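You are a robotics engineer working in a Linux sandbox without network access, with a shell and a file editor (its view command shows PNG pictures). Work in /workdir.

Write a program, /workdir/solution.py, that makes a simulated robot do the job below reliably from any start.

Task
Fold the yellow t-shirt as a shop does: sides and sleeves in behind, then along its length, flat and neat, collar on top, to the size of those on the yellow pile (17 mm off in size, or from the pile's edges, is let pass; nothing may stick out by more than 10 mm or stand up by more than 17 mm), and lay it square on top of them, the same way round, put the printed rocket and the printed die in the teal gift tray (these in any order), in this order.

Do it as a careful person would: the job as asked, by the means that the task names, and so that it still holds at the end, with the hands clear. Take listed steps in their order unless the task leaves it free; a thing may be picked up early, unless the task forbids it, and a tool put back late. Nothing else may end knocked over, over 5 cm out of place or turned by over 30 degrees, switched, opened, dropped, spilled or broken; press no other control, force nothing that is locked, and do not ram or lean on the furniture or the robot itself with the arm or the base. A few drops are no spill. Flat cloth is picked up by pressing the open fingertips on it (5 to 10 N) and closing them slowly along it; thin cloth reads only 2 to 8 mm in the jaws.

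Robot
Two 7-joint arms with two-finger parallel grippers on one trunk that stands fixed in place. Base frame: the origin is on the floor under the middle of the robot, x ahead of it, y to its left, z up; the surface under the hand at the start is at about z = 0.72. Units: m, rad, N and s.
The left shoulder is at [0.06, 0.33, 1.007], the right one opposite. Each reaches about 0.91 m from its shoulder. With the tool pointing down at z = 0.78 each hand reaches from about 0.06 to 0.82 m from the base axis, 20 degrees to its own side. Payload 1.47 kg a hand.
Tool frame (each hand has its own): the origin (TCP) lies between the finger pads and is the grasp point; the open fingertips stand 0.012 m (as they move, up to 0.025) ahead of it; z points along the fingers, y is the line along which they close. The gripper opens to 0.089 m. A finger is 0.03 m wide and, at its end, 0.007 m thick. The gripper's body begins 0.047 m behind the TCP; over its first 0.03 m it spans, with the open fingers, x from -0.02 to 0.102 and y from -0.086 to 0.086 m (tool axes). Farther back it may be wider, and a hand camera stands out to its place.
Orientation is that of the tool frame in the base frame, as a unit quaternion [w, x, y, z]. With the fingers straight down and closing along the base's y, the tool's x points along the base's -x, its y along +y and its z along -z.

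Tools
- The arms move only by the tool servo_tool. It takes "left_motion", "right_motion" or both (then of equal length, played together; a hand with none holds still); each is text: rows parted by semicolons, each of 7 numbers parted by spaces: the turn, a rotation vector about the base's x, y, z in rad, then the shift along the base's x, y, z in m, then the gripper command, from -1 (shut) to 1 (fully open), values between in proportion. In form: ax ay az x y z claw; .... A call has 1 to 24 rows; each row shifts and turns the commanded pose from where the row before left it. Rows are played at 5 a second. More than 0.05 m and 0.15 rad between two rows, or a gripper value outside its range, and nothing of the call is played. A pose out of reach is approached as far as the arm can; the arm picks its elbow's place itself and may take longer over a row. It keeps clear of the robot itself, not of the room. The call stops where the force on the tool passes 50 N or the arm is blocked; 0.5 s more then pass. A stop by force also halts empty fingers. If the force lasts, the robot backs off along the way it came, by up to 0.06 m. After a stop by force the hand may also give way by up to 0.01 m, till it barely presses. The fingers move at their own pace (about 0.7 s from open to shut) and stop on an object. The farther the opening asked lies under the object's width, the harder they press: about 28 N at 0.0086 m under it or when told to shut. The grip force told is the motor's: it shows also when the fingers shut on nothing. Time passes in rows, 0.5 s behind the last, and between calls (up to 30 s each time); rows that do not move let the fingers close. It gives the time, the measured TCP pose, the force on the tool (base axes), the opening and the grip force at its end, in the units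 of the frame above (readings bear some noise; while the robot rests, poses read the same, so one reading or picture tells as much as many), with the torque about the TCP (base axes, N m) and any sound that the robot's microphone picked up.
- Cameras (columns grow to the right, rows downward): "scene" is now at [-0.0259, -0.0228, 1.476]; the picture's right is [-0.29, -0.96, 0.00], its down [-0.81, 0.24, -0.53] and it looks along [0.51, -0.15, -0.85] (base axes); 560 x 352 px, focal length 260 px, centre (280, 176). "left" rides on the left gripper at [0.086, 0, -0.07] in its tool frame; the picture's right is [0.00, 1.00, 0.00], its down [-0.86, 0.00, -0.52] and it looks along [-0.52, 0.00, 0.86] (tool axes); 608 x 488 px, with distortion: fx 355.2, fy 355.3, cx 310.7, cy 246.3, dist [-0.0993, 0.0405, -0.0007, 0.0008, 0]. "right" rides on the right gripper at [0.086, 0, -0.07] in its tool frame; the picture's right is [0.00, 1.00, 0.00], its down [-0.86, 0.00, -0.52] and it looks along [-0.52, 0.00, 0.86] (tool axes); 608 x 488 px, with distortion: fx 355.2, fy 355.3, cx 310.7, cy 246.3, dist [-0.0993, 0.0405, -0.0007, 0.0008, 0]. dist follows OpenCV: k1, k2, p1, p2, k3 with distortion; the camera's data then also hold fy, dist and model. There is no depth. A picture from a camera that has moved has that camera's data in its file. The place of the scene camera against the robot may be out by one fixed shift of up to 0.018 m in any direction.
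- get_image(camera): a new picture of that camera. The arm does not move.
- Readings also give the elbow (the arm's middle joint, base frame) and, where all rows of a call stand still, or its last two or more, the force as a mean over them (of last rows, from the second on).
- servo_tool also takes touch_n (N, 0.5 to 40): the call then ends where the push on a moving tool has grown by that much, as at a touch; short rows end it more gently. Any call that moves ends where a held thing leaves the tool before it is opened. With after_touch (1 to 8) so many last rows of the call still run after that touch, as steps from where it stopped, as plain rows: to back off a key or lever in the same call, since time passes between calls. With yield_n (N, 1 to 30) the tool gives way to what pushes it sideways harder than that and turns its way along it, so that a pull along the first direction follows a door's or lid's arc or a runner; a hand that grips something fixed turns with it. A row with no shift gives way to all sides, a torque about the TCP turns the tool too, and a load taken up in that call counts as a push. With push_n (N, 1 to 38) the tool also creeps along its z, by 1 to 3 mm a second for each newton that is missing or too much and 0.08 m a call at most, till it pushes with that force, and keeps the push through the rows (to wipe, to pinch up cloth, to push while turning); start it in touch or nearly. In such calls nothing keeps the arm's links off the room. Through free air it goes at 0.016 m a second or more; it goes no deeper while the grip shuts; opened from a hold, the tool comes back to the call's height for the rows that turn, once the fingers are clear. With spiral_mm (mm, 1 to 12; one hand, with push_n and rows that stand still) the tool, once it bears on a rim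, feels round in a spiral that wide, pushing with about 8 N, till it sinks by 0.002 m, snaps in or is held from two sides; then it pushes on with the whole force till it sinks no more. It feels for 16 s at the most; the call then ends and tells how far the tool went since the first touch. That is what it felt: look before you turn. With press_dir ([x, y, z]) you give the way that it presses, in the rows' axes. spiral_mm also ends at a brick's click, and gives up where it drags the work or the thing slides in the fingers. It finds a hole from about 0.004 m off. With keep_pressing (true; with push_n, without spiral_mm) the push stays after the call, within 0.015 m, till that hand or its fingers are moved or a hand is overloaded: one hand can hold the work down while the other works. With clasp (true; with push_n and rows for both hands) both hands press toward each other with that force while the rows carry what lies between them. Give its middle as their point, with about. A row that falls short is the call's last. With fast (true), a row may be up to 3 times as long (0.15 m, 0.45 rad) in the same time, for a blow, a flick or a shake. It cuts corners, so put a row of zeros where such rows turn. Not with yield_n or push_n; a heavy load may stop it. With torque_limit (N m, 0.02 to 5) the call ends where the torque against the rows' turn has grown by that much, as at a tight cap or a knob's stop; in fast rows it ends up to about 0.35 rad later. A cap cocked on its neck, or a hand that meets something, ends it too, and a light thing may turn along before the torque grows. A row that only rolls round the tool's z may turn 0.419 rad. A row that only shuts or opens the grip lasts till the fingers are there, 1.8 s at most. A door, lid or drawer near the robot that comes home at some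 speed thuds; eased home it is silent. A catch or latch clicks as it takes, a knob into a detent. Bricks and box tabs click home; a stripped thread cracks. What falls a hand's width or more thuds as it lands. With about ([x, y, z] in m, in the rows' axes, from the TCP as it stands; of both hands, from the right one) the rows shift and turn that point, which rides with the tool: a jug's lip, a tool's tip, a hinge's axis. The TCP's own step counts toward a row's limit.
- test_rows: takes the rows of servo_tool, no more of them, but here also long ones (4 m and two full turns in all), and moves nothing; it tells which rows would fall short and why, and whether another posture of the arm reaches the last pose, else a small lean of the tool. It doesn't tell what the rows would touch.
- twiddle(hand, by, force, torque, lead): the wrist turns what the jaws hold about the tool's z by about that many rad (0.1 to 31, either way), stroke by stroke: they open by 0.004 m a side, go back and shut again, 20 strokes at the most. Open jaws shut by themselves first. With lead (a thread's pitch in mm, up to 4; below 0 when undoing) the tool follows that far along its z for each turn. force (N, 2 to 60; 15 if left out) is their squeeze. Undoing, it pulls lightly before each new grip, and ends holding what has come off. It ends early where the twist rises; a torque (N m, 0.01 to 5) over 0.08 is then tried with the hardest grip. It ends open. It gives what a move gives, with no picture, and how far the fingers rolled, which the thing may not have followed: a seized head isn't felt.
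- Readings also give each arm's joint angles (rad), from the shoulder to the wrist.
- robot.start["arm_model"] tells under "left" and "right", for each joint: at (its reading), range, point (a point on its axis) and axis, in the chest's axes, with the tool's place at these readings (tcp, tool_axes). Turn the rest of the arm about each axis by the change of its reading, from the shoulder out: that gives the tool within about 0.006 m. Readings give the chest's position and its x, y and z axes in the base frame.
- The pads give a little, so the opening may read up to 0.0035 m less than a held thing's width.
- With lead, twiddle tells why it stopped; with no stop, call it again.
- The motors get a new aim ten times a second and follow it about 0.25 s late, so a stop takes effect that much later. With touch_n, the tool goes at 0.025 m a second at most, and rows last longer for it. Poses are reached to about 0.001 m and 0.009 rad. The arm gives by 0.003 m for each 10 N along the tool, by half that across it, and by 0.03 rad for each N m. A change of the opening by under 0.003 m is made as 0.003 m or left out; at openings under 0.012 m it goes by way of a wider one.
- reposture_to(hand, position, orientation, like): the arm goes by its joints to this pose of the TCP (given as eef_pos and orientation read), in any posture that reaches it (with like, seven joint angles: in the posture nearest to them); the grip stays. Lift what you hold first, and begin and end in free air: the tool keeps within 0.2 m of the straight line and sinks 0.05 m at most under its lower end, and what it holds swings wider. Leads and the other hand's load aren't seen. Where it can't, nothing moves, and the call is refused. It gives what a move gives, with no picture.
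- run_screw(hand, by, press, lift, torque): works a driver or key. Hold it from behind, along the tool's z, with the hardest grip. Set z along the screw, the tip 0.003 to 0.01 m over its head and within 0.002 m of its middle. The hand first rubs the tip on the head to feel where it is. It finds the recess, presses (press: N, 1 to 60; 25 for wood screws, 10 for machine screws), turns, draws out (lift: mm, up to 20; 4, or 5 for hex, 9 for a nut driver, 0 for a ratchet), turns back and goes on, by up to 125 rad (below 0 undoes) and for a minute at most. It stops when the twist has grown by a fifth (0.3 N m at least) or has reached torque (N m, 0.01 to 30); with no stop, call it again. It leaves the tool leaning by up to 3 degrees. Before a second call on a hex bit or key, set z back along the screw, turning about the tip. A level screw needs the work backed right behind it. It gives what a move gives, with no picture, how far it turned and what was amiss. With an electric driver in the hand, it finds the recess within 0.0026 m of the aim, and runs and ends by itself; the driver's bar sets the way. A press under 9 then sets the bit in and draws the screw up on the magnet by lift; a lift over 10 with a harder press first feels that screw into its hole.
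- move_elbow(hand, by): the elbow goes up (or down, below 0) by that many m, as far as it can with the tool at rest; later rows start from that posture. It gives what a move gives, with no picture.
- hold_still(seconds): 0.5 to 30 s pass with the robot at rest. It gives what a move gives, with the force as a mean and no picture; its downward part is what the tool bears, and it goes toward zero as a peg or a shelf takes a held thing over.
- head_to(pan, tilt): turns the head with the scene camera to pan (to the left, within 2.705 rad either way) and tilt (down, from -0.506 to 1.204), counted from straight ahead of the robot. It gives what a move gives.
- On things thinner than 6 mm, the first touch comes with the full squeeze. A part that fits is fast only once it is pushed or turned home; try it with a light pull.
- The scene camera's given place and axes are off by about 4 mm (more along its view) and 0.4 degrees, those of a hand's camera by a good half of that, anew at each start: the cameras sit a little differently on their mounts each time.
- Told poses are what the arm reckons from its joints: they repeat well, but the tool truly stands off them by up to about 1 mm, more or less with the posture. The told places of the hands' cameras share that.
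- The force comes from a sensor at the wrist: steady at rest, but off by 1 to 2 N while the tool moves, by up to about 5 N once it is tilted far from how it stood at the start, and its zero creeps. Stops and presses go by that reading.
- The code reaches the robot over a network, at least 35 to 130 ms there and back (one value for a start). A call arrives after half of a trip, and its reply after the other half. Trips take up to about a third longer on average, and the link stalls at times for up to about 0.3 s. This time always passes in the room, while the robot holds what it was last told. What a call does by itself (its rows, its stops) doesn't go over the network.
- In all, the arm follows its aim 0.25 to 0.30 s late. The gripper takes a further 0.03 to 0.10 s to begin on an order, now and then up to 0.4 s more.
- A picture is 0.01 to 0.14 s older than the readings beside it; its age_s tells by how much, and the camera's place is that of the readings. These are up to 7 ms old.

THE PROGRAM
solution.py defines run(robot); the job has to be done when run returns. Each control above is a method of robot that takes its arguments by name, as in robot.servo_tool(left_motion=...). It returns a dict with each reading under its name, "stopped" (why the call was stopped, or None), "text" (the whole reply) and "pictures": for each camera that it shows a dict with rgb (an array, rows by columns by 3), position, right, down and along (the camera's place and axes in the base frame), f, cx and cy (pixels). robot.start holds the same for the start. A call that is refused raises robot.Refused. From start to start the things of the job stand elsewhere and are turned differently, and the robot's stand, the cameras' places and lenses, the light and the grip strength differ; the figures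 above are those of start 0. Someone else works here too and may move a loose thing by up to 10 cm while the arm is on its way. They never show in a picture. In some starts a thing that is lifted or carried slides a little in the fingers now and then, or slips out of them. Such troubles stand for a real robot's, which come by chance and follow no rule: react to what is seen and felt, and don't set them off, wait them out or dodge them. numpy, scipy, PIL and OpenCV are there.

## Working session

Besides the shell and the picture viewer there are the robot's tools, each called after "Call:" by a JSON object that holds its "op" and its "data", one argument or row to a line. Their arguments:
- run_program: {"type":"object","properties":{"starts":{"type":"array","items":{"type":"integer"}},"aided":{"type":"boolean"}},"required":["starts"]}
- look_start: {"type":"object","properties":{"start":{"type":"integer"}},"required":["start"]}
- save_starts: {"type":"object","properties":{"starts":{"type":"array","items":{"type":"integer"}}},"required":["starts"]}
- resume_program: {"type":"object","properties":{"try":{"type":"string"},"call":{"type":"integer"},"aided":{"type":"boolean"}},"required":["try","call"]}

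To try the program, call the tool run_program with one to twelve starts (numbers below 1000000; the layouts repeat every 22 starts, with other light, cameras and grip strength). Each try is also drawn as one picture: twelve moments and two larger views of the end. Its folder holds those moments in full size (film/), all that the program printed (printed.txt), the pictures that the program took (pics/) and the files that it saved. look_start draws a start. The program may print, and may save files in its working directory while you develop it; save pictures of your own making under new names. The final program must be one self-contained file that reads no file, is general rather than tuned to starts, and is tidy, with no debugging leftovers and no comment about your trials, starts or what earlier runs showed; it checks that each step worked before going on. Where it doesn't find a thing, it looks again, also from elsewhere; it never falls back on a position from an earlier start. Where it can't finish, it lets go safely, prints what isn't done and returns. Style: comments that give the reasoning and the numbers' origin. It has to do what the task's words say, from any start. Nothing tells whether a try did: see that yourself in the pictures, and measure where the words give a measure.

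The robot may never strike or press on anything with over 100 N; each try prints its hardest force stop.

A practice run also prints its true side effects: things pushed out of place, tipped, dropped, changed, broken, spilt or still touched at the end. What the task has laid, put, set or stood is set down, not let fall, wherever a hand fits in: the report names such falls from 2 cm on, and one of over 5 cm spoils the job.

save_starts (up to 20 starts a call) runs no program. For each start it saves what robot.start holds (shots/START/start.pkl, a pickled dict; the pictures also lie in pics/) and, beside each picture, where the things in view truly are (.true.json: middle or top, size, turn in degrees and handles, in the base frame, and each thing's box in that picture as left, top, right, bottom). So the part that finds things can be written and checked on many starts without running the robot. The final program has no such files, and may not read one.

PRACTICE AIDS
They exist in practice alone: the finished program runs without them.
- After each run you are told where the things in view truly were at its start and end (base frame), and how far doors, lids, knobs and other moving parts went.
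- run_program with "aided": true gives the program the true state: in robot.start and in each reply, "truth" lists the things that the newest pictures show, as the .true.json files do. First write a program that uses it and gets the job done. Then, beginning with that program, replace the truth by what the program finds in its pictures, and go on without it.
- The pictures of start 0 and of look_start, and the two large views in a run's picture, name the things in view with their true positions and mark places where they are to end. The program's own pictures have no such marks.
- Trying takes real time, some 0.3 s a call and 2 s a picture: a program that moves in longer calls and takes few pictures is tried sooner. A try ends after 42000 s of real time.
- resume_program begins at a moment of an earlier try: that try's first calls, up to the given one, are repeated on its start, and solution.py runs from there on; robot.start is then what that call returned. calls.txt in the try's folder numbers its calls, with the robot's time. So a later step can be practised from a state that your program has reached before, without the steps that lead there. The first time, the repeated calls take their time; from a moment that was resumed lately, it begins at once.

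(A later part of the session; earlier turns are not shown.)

```bash
cd /workdir; cat src/b_vision.py; cat src/harness.py
```

```text
# ----------------------------------------------------------------------------------- seeing

def camera_matrix(shot):
    return np.array([[shot['f'], 0, shot['cx']], [0, shot.get('fy', shot['f']), shot['cy']], [0, 0, 1]], float)


def to_table(shot, pixels, height):
    """Where the rays of these pixels meet the level plane at that height."""
    rays = cv2.undistortPoints(np.asarray(pixels, float).reshape(-1, 1, 2), camera_matrix(shot),
                               vec(*shot['dist']))[:, 0]
    rays = rays[:, :1] * shot['right'] + rays[:, 1:] * shot['down'] + shot['along']
    drop = TABLE_Z + height - shot['position'][2]
    return shot['position'][:2] + rays[:, :2] * drop / np.minimum(rays[:, 2:], -1e-3)


def to_pixels(shot, xy, height):
    """The pixels of points at that height; those far outside the lens's field land at -1."""
    offset = np.concatenate([xy, np.full_like(xy[..., :1], TABLE_Z + height)], -1) - shot['position']
    depth = np.maximum(offset @ shot['along'], 1e-3)
    x, y = offset @ shot['right'] / depth, offset @ shot['down'] / depth
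    k1, k2, p1, p2, k3 = shot['dist']
    r2 = np.minimum(x * x + y * y, 2.0)
    radial = 1 + k1 * r2 + k2 * r2 ** 2 + k3 * r2 ** 3
    x, y = (x * radial + 2 * p1 * x * y + p2 * (r2 + 2 * x * x),
            y * radial + p1 * (r2 + 2 * y * y) + 2 * p2 * x * y)
    matrix = camera_matrix(shot)
    pixels = np.stack([matrix[0, 0] * x + matrix[0, 2], matrix[1, 1] * y + matrix[1, 2]], -1)
    return np.where(r2[..., None] < 2.0, pixels, -1).astype(np.float32)


def colours(shot):
    """Masks by colour. The grey table gives the white balance; ratios make them blind to shade."""
    if 'colours' not in shot:
        rgb = cv2.GaussianBlur(shot['rgb'].astype(np.float32), (0, 0), 0.8) + 3
        greyish = (rgb.min(2) > 0.65 * rgb.max(2)) & (rgb.min(2) > 45)
        if greyish.mean() > 0.03:
            grey = np.median(rgb[greyish], axis=0)
            rgb *= grey.mean() / grey
        r, g, b = np.moveaxis(rgb, 2, 0)
        # The shirts have blue/green near 0.27 and wood near 0.5. Halfway to grey, 0.6, is where
        # a blurred edge truly lies, so the wider test counts next to the narrow one.
        warm = (g > 0.6 * r) & (g < 1.05 * r) & (r > 35)
        sure = cv2.morphologyEx((warm & (b < 0.42 * g)).astype(np.uint8), cv2.MORPH_OPEN, np.ones((3, 3)))
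        masks = {'yellow': warm & (b < 0.6 * g) & (cv2.dilate(sure, np.ones((7, 7))) > 0),
                 'print': (b > 0.95 * r) & (b > 1.08 * g),
                 'rocket': (r > 1.9 * g) & (r > 1.9 * b) & (r > 25),
                 'die': (b > 1.28 * r) & (b > 1.2 * g) & (b > 25),
                 'tray': (g > 1.3 * r) & (b > 1.2 * r) & (b < 1.2 * g) & (g > 20),
                 'grey': rgb.min(2) > 0.75 * rgb.max(2)}
        shot['colours'] = {name: mask.astype(np.uint8) for name, mask in masks.items()}
    return shot['colours']


def contours_of(mask, least=20):
    found = cv2.findContours(mask, cv2.RETR_EXTERNAL, cv2.CHAIN_APPROX_NONE)[0]
    return [contour[:, 0] for contour in found if len(contour) >= least]


def clear_of_fingers(shot):
    """The part of a hand camera's picture in which the wide open fingers never stand."""
    rows, columns = shot['rgb'].shape[:2]
    finger = vec((.20, .59), (.32, .59), (.35, .74), (.27, 1), (0, 1), (0, .87), (.11, .79))
    fingers = [(corners * (columns, rows)).astype(np.int32) for corners in (finger, (1.02, 0) + finger * (-1, 1))]
    return cv2.fillPoly(np.ones((rows, columns), np.uint8), fingers, 0)


def area_of(outline):
    return cv2.contourArea(outline.astype(np.float32))


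def depth_inside(outline, xy):
    """How far the point lies inside the outline; below 0 outside."""
    return cv2.pointPolygonTest(outline.astype(np.float32), (float(xy[0]), float(xy[1])), True)


def yellow_outline(shot, near, height):
    """The outline, on the table, of the yellow thing at that place."""
    outlines = [to_table(shot, contour, height) for contour in contours_of(colours(shot)['yellow'], 150)]
    best = max(outlines, key=lambda outline: depth_inside(outline, near), default=None)
    if best is None or depth_inside(best, near) < -0.08:
        raise Trouble('no yellow cloth is seen where it should lie')
    return best


def yellow_share(shot, middle, way, length, width):
    """How much of this patch of the table shows yellow."""
    steps = np.linspace(-0.5, 0.5, 7)
    points = middle + steps[:, None, None] * way * length + steps[None, :, None] * left_of(way) * width
    yellow = colours(shot)['yellow'].astype(np.float32)
    return float(cv2.remap(yellow, to_pixels(shot, points, 0.002), None, cv2.INTER_LINEAR).mean())


def lies_there(shot, colour, outline, height, around):
    """Whether, within 0.1 of that place, a thing still fills its outline and no more. Left out are
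    the lower part of the picture, where the fingers are, and 12 mm on either side of the outline."""
    steps = np.linspace(-0.1, 0.1, 21)
    points = around + np.stack(np.meshgrid(steps, steps), -1).reshape(-1, 2)
    rows, columns = shot['rgb'].shape[:2]
    wrong = []
    for point, (column, row) in zip(points, to_pixels(shot, points, height).astype(int)):
        depth = depth_inside(outline, point)
        if abs(depth) > 0.012 and 0 < column < columns and 0 < row < 0.55 * rows:
            wrong.append(colours(shot)['grey' if depth > 0 else colour][row, column] > 0)
    return sum(wrong) <= 0.12 * len(wrong)


def yellow_map(shots, height, cell=0.002):
    """The outlines of all that is yellow within the arms' reach, put together from several pictures."""
    corner = vec(0.12, -0.9)
    grid = np.stack(np.meshgrid(np.arange(corner[0], 1.02, cell), np.arange(corner[1], 0.9, cell)), -1)
    votes = np.zeros(grid.shape[:2], np.float32)
    for shot in shots:
        pixels = to_pixels(shot, grid, height)
        seen = cv2.remap(clear_of_fingers(shot), pixels, None, cv2.INTER_NEAREST)
        yellow = cv2.remap(colours(shot)['yellow'].astype(np.float32), pixels, None, cv2.INTER_LINEAR)
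        # The steeper a view, the less the height of a thing shifts its outline.
        slant = np.linalg.norm(grid - shot['position'][:2], axis=-1)
        votes += seen * (yellow - 0.5) * np.exp(-(slant / 0.2) ** 2)
    mask = cv2.morphologyEx((votes > 0).astype(np.uint8), cv2.MORPH_OPEN, np.ones((3, 3)))
    return [corner + contour * cell for contour in contours_of(mask, 100)]


def near_edge(shots, limit):
    """The x of the table's near edge: the farthest step in brightness, short of `limit`, that runs
    all across. The table's own shading changes by under 3 % in 8 mm; its edge by 25 % or more."""
    x, y = np.arange(0.14, limit, 0.002), np.arange(-0.35, 0.351, 0.01)
    edges = []
    for slant in (-0.03, 0, 0.03):
        grid = np.stack(np.broadcast_arrays(x[None] + slant * y[:, None], y[:, None]), -1)
        lanes = []
        for shot in shots:
            pixels = to_pixels(shot, grid, 0)
            seen = cv2.remap(clear_of_fingers(shot), pixels, None, cv2.INTER_NEAREST) > 0
            light = np.log(cv2.remap(shot['rgb'].astype(np.float32), pixels, None, cv2.INTER_LINEAR) + 8)
            lanes.append(np.where(seen[:, 4:] & seen[:, :-4], abs(light[:, 4:] - light[:, :-4]).mean(2), np.nan))
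        lanes = np.ma.masked_invalid(np.concatenate(lanes))
        edges += list(x[2:-2][(lanes.count(0) > 25) & (np.ma.median(lanes, 0).filled(0) > 0.15)])
    return float(max(edges, default=limit))


def span(outline, way, at, half=0.005):
    """How far the outline goes back and forth along `way`, in the lane `at` to the left of it."""
    lane = outline[abs(outline @ left_of(way) - at) <= half] @ way
    if len(lane) < 2:
        raise Trouble('the cloth has not the shape that it should have')
    return float(lane.min()), float(lane.max())


def box_of(outline, way):
    """The least rectangle round the outline: middle, the axis nearest `way`, length, width."""
    angle = np.radians(cv2.minAreaRect((outline * 1000).astype(np.float32))[2])
    axis = max((unit(angle + i * PI / 2) for i in range(4)), key=lambda axis: axis @ way)
    s, t = outline @ axis, outline @ left_of(axis)
    middle = axis * (s.min() + s.max()) / 2 + left_of(axis) * (t.min() + t.max()) / 2
    return middle, axis, float(np.ptp(s)), float(np.ptp(t))


def shift_onto(points, outline, guess):
    """The shift that lays the points on the outline, and how far off they stay on average."""
    for _ in range(30):
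        gaps = outline[None] - (points + guess)[:, None]
        nearest = gaps[np.arange(len(points)), np.linalg.norm(gaps, axis=2).argmin(1)]
        guess = guess + 1.5 * nearest.mean(0)
    return guess, float(np.linalg.norm(nearest, axis=1).mean())


def rectangle(middle, axis, length, width):
    corners = [middle + axis * length * i / 2 + left_of(axis) * width * j / 2
               for i, j in ((1, 1), (-1, 1), (-1, -1), (1, -1), (1, 1))]
    return np.concatenate([np.linspace(a, b, 20, endpoint=False) for a, b in zip(corners, corners[1:])])


class FlatShirt:
    """The spread shirt. `axis` is its middle line, away from the robot, at `middle` to the left."""

    def __init__(self, outline):
        def lopsidedness(angle):
            axis = unit(angle)
            s, t = outline @ axis, outline @ left_of(axis)
            mirrored = np.stack([s, 2 * centre @ left_of(axis) - t], 1)[::4]
            gaps = np.linalg.norm(mirrored[:, None] - np.stack([s, t], 1)[None], axis=2)
            return float(gaps.min(1).mean())

        moments = cv2.moments((outline * 1000).astype(np.float32))
        centre = vec(moments['m10'], moments['m01']) / moments['m00'] / 1000
        angle = min(np.radians(np.arange(-45, 46, 3)), key=lopsidedness)
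        angle = min(angle + np.radians(np.arange(-2, 2.1, 0.25)), key=lopsidedness)
        self.outline, self.centre = outline, centre
        self.axis = unit(angle)
        self.inward = left_of(self.axis)
        self.middle = centre @ self.inward
        # The sleeves, where the shirt is widest, are nearer to the collar than to the hem.
        sleeve = outline[np.argmax(abs(outline @ self.inward - self.middle))]
        self.collar_far = bool((sleeve - centre) @ self.axis > 0)


class Pile:
    """A folded shirt or a pile of them from above; `collar` points from its fold to its collar."""

    def __init__(self, middle, collar, length=0.0, width=0.0, mark=None):
        self.middle, self.collar, self.length, self.width, self.mark = middle, collar, length, width, mark


def print_of(shot, outline, height):
    """The middle of the print on a folded shirt, or None."""
    inside = np.zeros_like(colours(shot)['print'])
    cv2.fillPoly(inside, [np.round(to_pixels(shot, outline, height)).astype(np.int32)], 1)
    rows, columns = np.nonzero(cv2.erode(inside, np.ones((9, 9))) & colours(shot)['print'])
    return to_table(shot, np.stack([columns, rows], 1), height + 0.005).mean(0) if len(rows) >= 100 else None


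# Height, and least and greatest area as seen from above, with room for slanting views.
THINGS = {'rocket': (0.062, 0.0003, 0.004), 'die': (0.028, 0.0004, 0.003), 'tray': (0.03, 0.008, 0.035)}


def sightings(shot, name):
    """The outlines of what has that thing's colour and size and stands on the table or in the tray."""
    height, least, greatest = THINGS[name]
    masks = colours(shot)
    mask = cv2.morphologyEx(masks[name], cv2.MORPH_CLOSE, np.ones((3, 3)))
    clear = cv2.erode(clear_of_fingers(shot), np.ones((5, 5)), borderValue=0)
    found = []
    for contour in contours_of(mask):
        hull = cv2.fillPoly(np.zeros_like(mask), [cv2.convexHull(contour)], 1)
        rim = contours_of(hull, 1)[0]
        ring = cv2.dilate(hull, np.ones((15, 15))) > cv2.dilate(hull, np.ones((7, 7)))
        # Glare can leave only the die's edges blue; like the tray, it is as large as its hull.
        outline = to_table(shot, contour if name == 'rocket' else rim, height / 2)
        x, y = outline.mean(0)
        if (least < area_of(to_table(shot, rim, height / 2)) < greatest and 0.15 < x < 1.0 and abs(y) < 0.7
                and clear[rim[:, 1], rim[:, 0]].mean() > 0.8 and (masks['grey'] | masks['tray'])[ring].mean() > 0.55):
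            found.append(outline)
    return found


def best_sighting(shots, name):
    """The thing as seen from most nearly above it, or None."""
    seen = [(norm(outline.mean(0) - shot['position'][:2]), outline)
            for shot in shots for outline in sightings(shot, name)]
    return min(seen, key=lambda pair: pair[0])[1] if seen else None


# ======================= debug harness (not part of the final program)
import os as _os, sys as _sys, json as _json, time as _time, traceback as _tb
np.set_printoptions(precision=3, suppress=True, linewidth=170)
START = int(_os.getcwd().split('start')[-1].split('_')[0]) if 'start' in _os.getcwd() else 0
_log = open('log.txt', 'w'); _t0 = _time.time(); _n = [0]; _R = []
def say(*a): print(*a, file=_log, flush=True)
def _where():
    names = [f.name for f in _tb.extract_stack() if f.filename.endswith('solution.py') and not f.name.startswith(('_', '<')) and f.name not in ('run', 'move', 'picture', 'servo_tool', 'get_image', 'do_job', 'test_rows', 'attempt', 'fetch_and_lay')]
    return '.'.join(names) or 'layout'
class _Spy:
    def __init__(s, r): s.r = r; s.start = r.start; s.Refused = r.Refused; s.rig = None
    def __getattr__(s, k): return getattr(s.r, k)
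    def servo_tool(s, **k):
        L = s.r.servo_tool(**k)
        extra = [l[:260] for l in L['text'].split('\n') if l and not l.startswith(('t:', 'left_', 'right_', 'chest', 'head pan', 'left joints', 'right joints', 'truth'))]
        line = '%5.1f %4.0f %s n=%d' % (L['t'], _time.time() - _t0, _where(), len(next(v for v in k.values()).split(';')))
        if s.rig:
            old = s.rig.reading; s.rig.reading = L
            for h in HANDS:
                if s.rig.side[h] + '_motion' in k:
                    line += '\n      %s %s F=%s o=%s q=%s T=%s' % (h[0], s.rig.measured(h)[:6], s.rig.read(h, 'contact_force'), s.rig.read(h, 'opening'), ' '.join('%.1f' % v for v in s.rig.read(h, 'joint angles')), s.rig.read(h, 'torque'))
            s.rig.reading = old
        say(line, *(['\n   TEXT', extra] if extra else []))
        return L
    def reposture_to(s, **k):
        try: L = s.r.reposture_to(**k)
        except s.Refused as e: say('REPOSTURE refused', _where(), e); raise
        say('%5.1f REPOSTURE' % L['t'], _where(), k['hand'], np.array(k['like']), '->', L[k['hand'] + '_joint angles'], L['stopped']); return L
    def get_image(s, **k):
        r = s.r.get_image(**k); p = r['pictures'][k['camera']]; _n[0] += 1
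        name = 'p%02d_%s' % (_n[0], _where().replace('.look', '').replace('.', '-'))
        cv2.imwrite(name + '.png', p['rgb'][:, :, ::-1])
        d = {a: np.asarray(v).tolist() for a, v in p.items() if a != 'rgb'}; d['truth'] = r.get('truth')
        d['mirror'] = float(s.rig.mirror[1]) if s.rig else 1
        _json.dump(d, open(name + '.json', 'w'))
        say('PIC', name, *[(t['name'][:8], t.get('centre'), t.get('yaw'), t.get('top_z')) for t in r.get('truth') or [] if 't-shirt' in t['name']])
        return r
_init = Rig.__init__
def _rig_init(self, robot):
    _init(self, robot); robot.rig = self; _R.append(self)
Rig.__init__ = _rig_init
def _short(v):
    if isinstance(v, Pile): return 'Pile(%s %.1f %.3f %.3f %s)' % (v.middle, np.degrees(azimuth(v.collar)), v.length, v.width, v.mark)
    if isinstance(v, Push): return 'Push(side %d %.3f %.2f)' % (v.side, v.distance, v.turn)
    if isinstance(v, np.ndarray): return str(v) if v.size < 9 else 'pts(%s)' % v.mean(0)
    if isinstance(v, (list, tuple)): return '[' + ', '.join(map(_short, v[-5:])) + ']'
    if isinstance(v, float): return '%.3f' % v
    return str(v)[:40]
def _logged(name):
    f = globals()[name]
    def _w(*a, **k):
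        r = f(*a, **k); say('LOG', name, _short(r)); return r
    globals()[name] = _w
for _name in 'see_pile see_folded plan_swing plan_pushes plan_place plan_grip yellow_share shift_onto print_of near_edge find'.split(): _logged(_name)
_tinit = Trouble.__init__
def _trouble_init(self, *a):
    _tinit(self, *a); say('TROUBLE', type(self).__name__, a, _where())
    if not _where().endswith('span'): print('  (', type(self).__name__, *a, _where().split('.')[-2:], ')')
Trouble.__init__ = _trouble_init
_put_down = put_down
def put_down(rig):
    if _sys.exc_info()[0]: _tb.print_exc(file=_log)
    _put_down(rig)
_run = run
def run(robot):
    _run(_Spy(robot))
```

```bash
cd /workdir; sed -n 1,440p src/c_steps.py
```

```text
# -------------------------------------------------------------------------------- the table

# The shirt is 0.332 wide and 0.443 long, up to the collar's tips, which stand 0.015 beyond the
# shoulders. Those on the pile are 0.189 by 0.229 at the most, and the two are 0.042 high.
SHIRT_LENGTH = 0.443
PILE_WIDTH, PILE_LENGTH, PILE_TOP = 0.189, 0.229, 0.042
WIDTH = 0.177               # between the side folds; their curl adds 8 mm
LAYER = 0.0009              # what one layer of the shirt adds to the jaws' opening
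ROOM = {'pile': 0.025, 'die': 0.035, 'tray': 0.035, 'rocket': 0.06}     # kept free round the cloth


class Layout:
    """Where everything lies, from four pictures by the hands' cameras."""

    def __init__(self, rig):
        for height, aside in ((0.52, 0.33), (0.56, 0.24), (0.48, 0.42)):
            shots = []
            for x, tilt in ((0.48, 0.2), (0.66, 0.5)):
                rig.travel({hand: camera_pose(hand, vec(x, aside * np.sign(SHOULDER[hand][1])), height, 0, tilt)
                            for hand in HANDS})
                shots += [rig.picture(hand) for hand in HANDS]
            if self.take_from(shots) and self.pile.mean(0)[1] > 0:
                rig.set_mirror(-int(rig.mirror[1]))
                for shot in shots:
                    shot.update({name: shot[name] * (1, -1, 1) for name in ('position', 'right', 'down', 'along')})
            if self.take_from(shots):
                break
        else:
            raise Trouble('the spread shirt and the pile were not both found')
        # The cloth has to be kept clear of the small things, so none of them may stay unseen.
        for name, outline in self.things.items():
            if outline is None:
                self.things[name] = find(rig, name)

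    def take_from(self, shots):
        outlines = sorted(yellow_map(shots, 0.004), key=area_of, reverse=True)
        # Spread out, the shirt covers four times what a folded one does.
        if len(outlines) < 2 or not 0.015 < area_of(outlines[1]) < 0.5 * area_of(outlines[0]):
            return False
        self.shirt = FlatShirt(outlines[0])
        near = outlines[1].mean(0)
        self.pile = max(yellow_map(shots, PILE_TOP / 2), key=lambda outline: depth_inside(outline, near))
        self.things = {name: best_sighting(shots, name) for name in THINGS}
        self.edge = near_edge(shots, self.shirt.outline[:, 0].min())
        return True

    def obstacles(self):
        return {**self.things, 'pile': self.pile}


def find(rig, name, near=None):
    """A small thing's outline from close and straight above. Where it isn't, looks wider, then all over."""
    def look(xy, height):
        shot = rig.look(xy, height, INNER, azimuth(xy - SHOULDER[INNER]), 0.45)
        return best_sighting([shot], name)

    places = [] if near is None else [(near, 0.25), (near, 0.45)]
    places += [(vec(x, y), 0.45) for y in (0.12, 0.38, -0.1) for x in (0.66, 0.42)]
    for xy, height in places:
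        outline = look(xy, height)
        for _ in range(3):
            if outline is None:
                break
            if height < 0.3 and norm(outline.mean(0) - xy) < 0.03:
                return outline
            xy, height = outline.mean(0), 0.25
            outline = look(xy, height)
    raise Trouble(f'the {name} was not found')


def strain(hand, xy, height=0.0):
    """By how much the place lies outside what the hand reaches with its fingers straight down."""
    distance = wrist_distance(hand, pose(xy, height, 0))
    return max(0.0, distance - WRIST_FARTHEST, WRIST_NEAREST + 0.02 - distance)


def plan_place(shape, obstacles, edge, collar_inner):
    """Where to lay the turned shirt: the middle of its fold line, and that line's way outward.

    `shape` is its outline, along and across that line. It must keep clear of the other things,
    and lie so that the inner hand reaches the grips that follow.
    """
    cell, corner = 0.002, vec(-0.5, -0.3)
    free = cv2.fillPoly(np.ones((500, 500), np.uint8), [((shape - corner) / cell).astype(np.int32)], 0)
    clearance = cell * (cv2.distanceTransform(free, cv2.DIST_L2, 5) - cv2.distanceTransform(1 - free, cv2.DIST_L2, 5))
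    inner_end = shape[:, 0].min()
    second_grip = shape[np.argmax(shape[:, 1])] if collar_inner else shape[np.argmax(shape @ (-1, 1))]

    def crowding(middle, along):
        total = 0.0
        for name, outline in obstacles.items():
            local = (outline[::3] - middle) @ np.stack([along, left_of(along)], 1)
            column, row = np.clip((local - corner) / cell, 0, 499).astype(int).T
            total += max(0.0, ROOM[name] - clearance[row, column].min())
        return total

    def cost(place):
        middle, along = place

        def at(s, t):
            return middle + along * s + left_of(along) * t
        overhang = max(0.0, edge + 0.035 - at(inner_end, 0)[0], edge + 0.035 - at(-inner_end, 0)[0])
        return (20 * (crowding(middle, along) + overhang) + strain(INNER, at(*second_grip)) + strain(INNER, at(0, WIDTH - 0.02))
                + strain(OUTER, at(-inner_end, -0.04)) + strain(OUTER, at(0, 0.02))
                + 0.4 * abs(at(inner_end, WIDTH / 2)[1] - 0.04) + 0.06 * abs(along[0]) + 0.1 * abs(middle[0] - 0.35))

    return min(((vec(x, y), unit(np.radians(angle))) for x in np.arange(0.33, 0.42, 0.015)
                for y in np.arange(-0.34, -0.1, 0.008) for angle in range(-100, -74, 5)), key=cost)


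# ------------------------------------------------------------------------------- pinching cloth

class Grip:
    """A pinch: one fingertip stays on the cloth at `anchor`, the other gathers `width` of cloth
    toward it, going the way `toward`. Where the anchor stands on `layers` of cloth and the gathering
    finger on the table, a tilt keeps both down."""

    def __init__(self, hand, anchor, toward, width, camera, layers=2, tilt=0.0):
        self.hand, self.anchor, self.toward, self.camera = hand, anchor, toward, camera
        self.width, self.layers, self.tilt = min(width, OPEN - 0.003), layers, tilt
        q = self.closed_by(0)
        q[3] = yaw_for(hand, q[:2], camera)
        # Leaning along the fingertips' edge keeps both of them on the cloth. It starts 3 mm clear.
        self.pose = within_reach(hand, q, left_of(toward))
        self.pose[2] += 0.003 + FINGER_WIDTH / 2 * abs(self.pose[4:6] @ left_of(toward))

    def greater(self):
        """A grip that starts farther out and ends deeper in, for a layer that this one missed."""
        return Grip(self.hand, self.anchor + 0.006 * self.toward, self.toward, self.width + 0.011, self.camera,
                    self.layers, self.tilt)

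    def closed_by(self, part):
        """The pose that rests on whichever finger meets something first."""
        width = self.width * (1 - part)
        gap, slope = width / np.cos(self.tilt), np.sin(self.tilt)
        height = max(self.layers * LAYER - gap / 2 * slope, (gap / 2 + FINGER_END) * slope)
        return pose(self.anchor - self.toward * width / 2, height - drawn_back(gap), 0, self.toward * self.tilt, gap)

    def closing(self, q):
        """The rows that shut the hand from q. The last two give the fingers time to come home."""
        return [shifted(q + self.closed_by(part) - self.closed_by(0), gap=self.closed_by(part)[6] * (part < 0.9))
                for part in (0.18, 0.36, 0.54, 0.72, 0.9, 0.93, 0.96)]


def edge_grip(hand, edge, inward, depth, camera, layers=2, tilt=0.1):
    """A grip on an edge: the gathering finger starts on the table, 12 mm off it, and takes all layers."""
    return Grip(hand, edge + inward * depth, inward, depth + 0.012, camera, layers, tilt)


def beside(grip):
    """Where a hand waits for its grip: on its own side of it, and over everything on the table."""
    return shifted(grip.pose, (0, 0.1 * np.sign(SHOULDER[grip.hand][1])), height=0.14)


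def hover(rig, *grips):
    rig.travel({grip.hand: beside(grip) for grip in grips})
    rig.move({grip.hand: [within_reach(grip.hand, shifted(grip.pose, height=0.11)), shifted(grip.pose, up=0.05)]
              for grip in grips})
    rig.aim_at_measured(*(grip.hand for grip in grips))


def pinch(rig, *grips, wanted=1, fewest=1):
    """Presses with 7 N, closes slowly and lifts a little. A hand whose opening tells of fewer layers
    than wanted lays them back and tries again; the third time, the fewest will do."""
    grips = {grip.hand: grip for grip in grips}
    for layers in (wanted, wanted, fewest):
        rig.move({hand: grip.pose for hand, grip in grips.items()}, step=0.03)
        # The hands go no deeper while they shut, so the press has to be there first.
        for _ in range(5):
            rig.move({hand: shifted(rig.aim[hand], up=-0.0005) for hand in grips}, rows=3, push_n=7)
            if all(rig.read(hand, 'contact_force')[2] > 4 for hand in grips):
                break
        rig.move({hand: grip.closing(rig.aim[hand]) for hand, grip in grips.items()}, push_n=7)
        rig.move({hand: shifted(rig.aim[hand], up=0.025) for hand in grips}, step=0.015)
        grips = {hand: grip.greater() for hand, grip in grips.items() if not rig.holds(hand, layers * LAYER)}
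        if not grips:
            return
        rig.move({hand: shifted(rig.aim[hand], -0.008 * grip.toward, up=-0.012) for hand, grip in grips.items()},
                 step=0.015)
        let_go(rig, {hand: -grip.toward for hand, grip in grips.items()}, rise=False)
        rig.move({hand: shifted(grip.pose, up=0.05) for hand, grip in grips.items()}, rows=2)
    put_down(rig)
    raise Missed('a pinch did not take the cloth')


def take_corners(rig, outline, ahead, depth, cameras, layers, lean, **counts):
    """Pinches both corners of the end from which the cloth goes `ahead`, `depth` from its very tip.

    A fingertip that isn't flat on the table rides over the lowest layers. Side by side the hands can't
    both stand upright, so they pinch in turn, and the first leans out of the second's way.
    """
    left = left_of(ahead)
    line = (outline @ ahead).min() + depth
    sides = span(outline, left, -line)
    grips = {}
    for hand, lane in ((INNER, sides[1] - 0.017), (OUTER, sides[0] + 0.017)):       # the finger's full width on it
        edge = span(outline, ahead, lane, 0.009)[0]
        grips[hand] = edge_grip(hand, ahead * edge + left * lane, ahead, line - edge, cameras[hand], layers)
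    rig.travel({INNER: beside(grips[INNER]), OUTER: shifted(beside(grips[OUTER]), -0.04 * left)})
    hover(rig, grips[INNER])
    pinch(rig, grips[INNER], **counts)
    rig.move({INNER: shifted(rig.aim[INNER], up=-0.005, lean=ahead * grips[INNER].tilt - left * lean)})
    hover(rig, grips[OUTER])
    pinch(rig, grips[OUTER], **counts)
    return Pair(rig)


def put_down(rig):
    """Lowers whatever is held till it touches or is just over the table, lets go and rises."""
    holding = [hand for hand in HANDS if rig.aim[hand][6] < LAYER]
    if holding:
        rig.move({hand: within_reach(hand, shifted(rig.aim[hand], height=0.012)) for hand in holding},
                 step=0.02, touch_n=4)
        rig.move({hand: shifted(rig.aim[hand], gap=min(OPEN, rig.read(hand, 'opening') + 0.02)) for hand in holding},
                 rows=3)
    rig.rise(*HANDS)


def let_go(rig, ways, stroke=0.035, rise=True):
    """Opens 25 mm and draws off low, so that the finger behind strokes the pinched edge down."""
    rig.move({hand: [shifted(rig.aim[hand], up=0.001 * i, gap=0.025 * i / 3) for i in (1, 2, 3)]
              + [within_reach(hand, shifted(rig.aim[hand], way * stroke, up=0.02, gap=0.025))]
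              for hand, way in ways.items()}, step=0.022)
    if rise:
        rig.rise(*ways)


def carry(rig, paths, aside=None, **options):
    """Moves the hands with their cloth. Given `aside`, the inner hand gains reach by leaning that way only."""
    rig.move({hand: [within_reach(hand, q, aside if hand == INNER else None) for q in path]
              for hand, path in paths.items()}, **options)
    if not all(rig.holds(hand) for hand in paths):
        raise Trouble('the cloth slipped from the fingers')


class Pair:
    """Both hands as one: they keep their distance, and their yaw against the line between them."""

    def __init__(self, rig):
        inner, outer = rig.aim[INNER], rig.aim[OUTER]
        self.middle, self.half = (inner[:2] + outer[:2]) / 2, norm(outer[:2] - inner[:2]) / 2
        self.angle = azimuth(outer[:2] - inner[:2])
        self.yaws = {INNER: inner[3], OUTER: outer[3]}

    def paths(self, *stations):
        """Each station: middle, height, angle of the line from the inner hand to the outer, lean, splay."""
        return {hand: [pose(middle + sign * self.half * unit(angle), height, self.yaws[hand] + wrap(angle - self.angle),
                            lean - sign * splay * unit(angle)) for middle, height, angle, lean, splay in stations]
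                for hand, sign in ((INNER, -1), (OUTER, 1))}


NO_LEAN = vec(0, 0)


# ---------------------------------------------------------------------------------- the folds

def take_fold_line(rig, shirt, points):
    """Pinches the spread shirt at both points. If the far one is out of reach, or the arms would
    meet there, the inner hand first draws the shirt nearer by its own."""
    def grip(hand, point):
        return Grip(hand, point - 0.02 * shirt.inward, -shirt.inward, 0.04, azimuth(shirt.axis))

    near = grip(INNER, points[INNER])
    rig.travel({OUTER: shifted(rig.parked(OUTER), (0, -0.1))})
    hover(rig, near)
    if not lies_there(rig.picture(INNER), 'yellow', shirt.outline, 0.004, points[INNER]):
        put_down(rig)
        raise Missed('the shirt does not lie where it was seen')
    pinch(rig, near)
    draw = vec(0, 0)
    while strain(OUTER, points[OUTER] + draw) > 0.01 and (points[INNER] + draw)[0] > 0.30:
        draw -= 0.005 * shirt.axis
    # The wrist leans to its own side, out from under the other forearm.
    lean = vec(0, -np.clip((-0.04 - points[INNER][1]) * 4, 0, 0.6))
    carry(rig, {INNER: [shifted(rig.aim[INNER], draw, height=0.02, lean=lean)]}, step=0.025)

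    # The far end follows only part of the way, so it is looked for anew.
    rig.travel({OUTER: camera_pose(OUTER, points[OUTER] + draw - vec(0.02, 0), 0.34, 0, 0.5)})
    outline = yellow_outline(rig.picture(OUTER), shirt.centre + draw, 0.004)
    patch = shirt.outline[np.linalg.norm(shirt.outline - points[OUTER], axis=1) < 0.11]
    shift, gap = shift_onto(patch, outline, draw)
    if gap > 0.012:
        put_down(rig)
        raise Missed('the shirt does not lie flat where it is to be pinched')
    far = grip(OUTER, points[OUTER] + shift)
    hover(rig, far)
    pinch(rig, far)


def turn_over(rig):
    """Lays the shirt on its face with the first side folded onto its back. Gives the layout, the
    middle of that fold and its way outward."""
    layout = Layout(rig)
    shirt = layout.shirt
    # Half the folded width from the middle line, and 10 to 15 mm more, which the fold's curl takes up.
    lines = {INNER: shirt.middle + 0.098, OUTER: shirt.middle + 0.105}
    line = (lines[INNER] + lines[OUTER]) / 2
    near, far = span(shirt.outline, shirt.axis, line)
    points = {INNER: shirt.axis * (near + 0.02) + shirt.inward * lines[INNER],
              OUTER: shirt.axis * (far - 0.02) + shirt.inward * lines[OUTER]}
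    across = line - shirt.outline @ shirt.inward
    hang = across.max()
    # On the folded side the hands need 0.07 to draw off.
    shape = np.stack([shirt.outline @ shirt.axis - (near + far) / 2, np.where(across > 0, across, -0.07)], 1)
    middle, along = plan_place(shape, layout.obstacles(), layout.edge, not shirt.collar_far)
    away, angle = left_of(along), azimuth(along)

    take_fold_line(rig, shirt, points)
    pair = Pair(rig)
    end = middle - 0.018 * away      # the fold comes to lie that far behind the fingertips
    top = end + away * (hang + 0.036)
    carry(rig, pair.paths((pair.middle, 0.05, pair.angle, NO_LEAN, 0),
                          (pair.middle + 0.25 * (top - pair.middle) + (0, -0.03), hang, -0.6, vec(0.25, -0.1), 0),
                          (top, hang - 0.014, angle, 0.7 * away, 0)))
    # Coming down at 45 degrees lays the cloth out behind the hands, neither dragged nor heaped.
    carry(rig, pair.paths((end + 0.03 * away, 0.03, angle, NO_LEAN, 0), (end + 0.015 * away, 0.02, angle, NO_LEAN, 0),
                          (end, 0.013, angle, NO_LEAN, 0)))
    let_go(rig, {hand: -away for hand in HANDS})
    return layout, middle, along


def fit_side(outline, along, first, last, side):
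    """The near (0) or far (1) side of the cloth between two places along it: a point and its way."""
    away = left_of(along)
    s = np.linspace(first, last, 12)
    t = [span(outline, away, -at)[side] for at in s]
    slope, start = np.polyfit(s, t, 1)
    return along * s.mean() + away * (start + slope * s.mean()), unit(azimuth(along) + np.arctan(slope))


def arc(q, end, height, rise, lean):
    """Half a turn of a flap: from q up by `rise` and over to `end`."""
    path = []
    for angle in np.linspace(0, PI, 9)[1:]:
        part = (1 - np.cos(angle)) / 2
        path.append(shifted(q, (end - q[:2]) * part, up=(height - q[2]) * part + rise * abs(np.sin(angle)) ** 0.8,
                            lean=q[4:6] + (lean - q[4:6]) * part))
    return path


def fold_second_side(rig, middle, along, collar_inner):
    """Turns the far side and its sleeve over the back, by the hem's corner and the sleeve's tip."""
    centre = middle + left_of(along) * 0.16
    outline = yellow_outline(rig.look(centre + vec(-0.01, 0), 0.5, heading=azimuth(left_of(along))), centre, 0.007)
    s = outline @ along
    fold, along = fit_side(outline, along, s.min() + 0.06, s.max() - 0.06, 0)
    away = left_of(along)
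    to_hem = along if collar_inner else -along
    hem = span(outline, to_hem, (fold + away * 0.21) @ left_of(to_hem), 0.01)[1]
    corner = to_hem * (hem - 0.017) + away * span(outline, away, to_hem * (hem - 0.017) @ left_of(away))[1]
    tip = outline[np.argmax(outline @ away)] + 0.006 * to_hem
    # By the shirt's size, the hem's corner should be 0.25 from the fold and the sleeve's tip 0.34.
    if not (0.22 < (corner - fold) @ away < 0.28 and 0.30 < (tip - fold) @ away < 0.38):
        raise Trouble('the turned shirt does not lie flat')
    hem_hand, sleeve_hand = (OUTER, INNER) if collar_inner else (INNER, OUTER)
    # The cameras face each other: that way the last joints stay in the middle of their range.
    camera = {INNER: azimuth(along), OUTER: azimuth(-along)}
    # Short pinches, as a long one would stay turned back.
    grips = (edge_grip(hem_hand, corner, -away, 0.022, camera[hem_hand]),
             edge_grip(sleeve_hand, tip - 0.002 * away, -away, 0.024, camera[sleeve_hand]))
    hover(rig, *grips)
    pinch(rig, *grips)
    paths = {}
    # Each corner goes to its mirror image in the fold, less some slack for the curl. The sleeve comes
    # to lie on the other one, and is drawn off the shoulder a little.
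    for hand, slack, height, aside in ((hem_hand, 0.006, 0.016, 0.0), (sleeve_hand, 0.010, 0.022, 0.006)):
        q = rig.aim[hand]
        flap = (q[:2] - fold) @ away - WIDTH - 0.003
        paths[hand] = arc(q, q[:2] - away * (2 * flap - slack) - to_hem * aside, height, 0.55 * flap - 0.012, away * 0.3)
    carry(rig, paths)
    let_go(rig, {hand: -away for hand in HANDS})
    return fold + away * WIDTH / 2, along


# How far the collar's tips go past the hem, which hides it. Where the hem is laid on top, the shirt is
# turned over later; that shifts the hem 22 mm toward the collar, of which the towing gives back 10.
COLLAR_PAST_HEM = {'collar on top': 0.033, 'hem on top': 0.028}


def fold_in_length(rig, middle, along, collar_inner):
    """Turns the inner end over onto the outer one; gives the middle of the result and its way outward."""
    outline = yellow_outline(rig.look(middle + vec(0.01, 0), 0.42, heading=azimuth(left_of(along))), middle, 0.008)
    s = outline @ along
    (near, near_way), (far, far_way) = (fit_side(outline, along, s.min() + 0.05, s.max() - 0.05, side) for side in (0, 1))
    along = unit(azimuth(near_way + far_way))
    away = left_of(along)
    if abs((far - near) @ away - WIDTH) > 0.035:
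        raise Trouble('the sides are not folded in to the width of the pile')
    # At the shoulders the turned-in flaps end 0.03 short of the collar's tips, so the pinch goes deeper.
    depth, wanted = (0.057, 4.5) if collar_inner else (0.031, 3)
    pair = take_corners(rig, outline, along, depth, {INNER: azimuth(away), OUTER: azimuth(-away)}, 4, 0.24, wanted=wanted)
    start = pair.middle
    stub = start @ along - (outline @ along).min()
    angle = azimuth(-away) - wrap(pair.angle - azimuth(-away))      # turning over mirrors the line of the hands

    def station(base, ahead, height, lean=0.0, splay=0.1):
        return base + along * ahead, height, angle, along * lean, splay

    # Drawing the shirt inward first brings its outer end within the inner hand's reach. The raised
    # half then hangs slack, which keeps the sleeves inside it.
    goal = start + along * (0.17 if collar_inner else 0.185)
    carry(rig, pair.paths(station(start, -0.01, 0.07), station(start, -0.06, 0.135), station(start, -0.14, 0.17, 0, 0.15)),
          step=0.035)
    carry(rig, pair.paths(station(goal, -0.26, 0.2), station(goal, -0.19, 0.178), station(goal, -0.11, 0.1)), step=0.04)

    # Each hand's camera now sees the outer end and its own side of it.
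    seen = {hand: yellow_outline(rig.picture(hand), goal - along * 0.04, 0.008) for hand in HANDS}
    end = max((outline @ along).max() for outline in seen.values())
    sides = span(seen[OUTER], away, 0.05 - end)[0], span(seen[INNER], away, 0.05 - end)[1]
    past = COLLAR_PAST_HEM['collar on top'] if collar_inner else -COLLAR_PAST_HEM['hem on top']
    goal = along * (end + past - stub) + away * np.mean(sides)
    carry(rig, pair.paths(station(goal, -0.03, 0.05, -0.15), station(goal, 0, 0.026, -0.3)), step=0.03)
    let_go(rig, {hand: along for hand in HANDS}, min(stub + 0.006, 0.052))
    return goal - along * 0.1, along


# ----------------------------------------------------------------------------------- the pile

def see_pile(rig, near, collar=None, height=PILE_TOP - 0.008):
    """The pile from straight above, where its sides add nothing to its outline."""
    for _ in range(3):
        shot = rig.look(near, 0.38, heading=azimuth(near - SHOULDER[OUTER]), tilt=0.45)
        outline = yellow_outline(shot, near, height)
        middle = box_of(outline, unit(0))[0]
        if norm(middle - near) < 0.03:
            break
        near = middle
    mark = print_of(shot, outline, height)
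    if mark is None:
        raise Trouble('no print is seen on top of the pile')
    # The neck leaves the collar's end bare, so the print lies toward the fold.
    return Pile(*box_of(outline, middle - mark if collar is None else collar), mark)


def see_folded(rig, middle, way):
    """The folded shirt on the table: its outline, and its box, whose axis lies nearest to `way`."""
    shot = rig.look(middle + vec(0.01, 0), 0.36, heading=azimuth(middle - SHOULDER[OUTER]), tilt=0.4)
    outline = yellow_outline(shot, middle, 0.009)
    box = box_of(outline, way)
```

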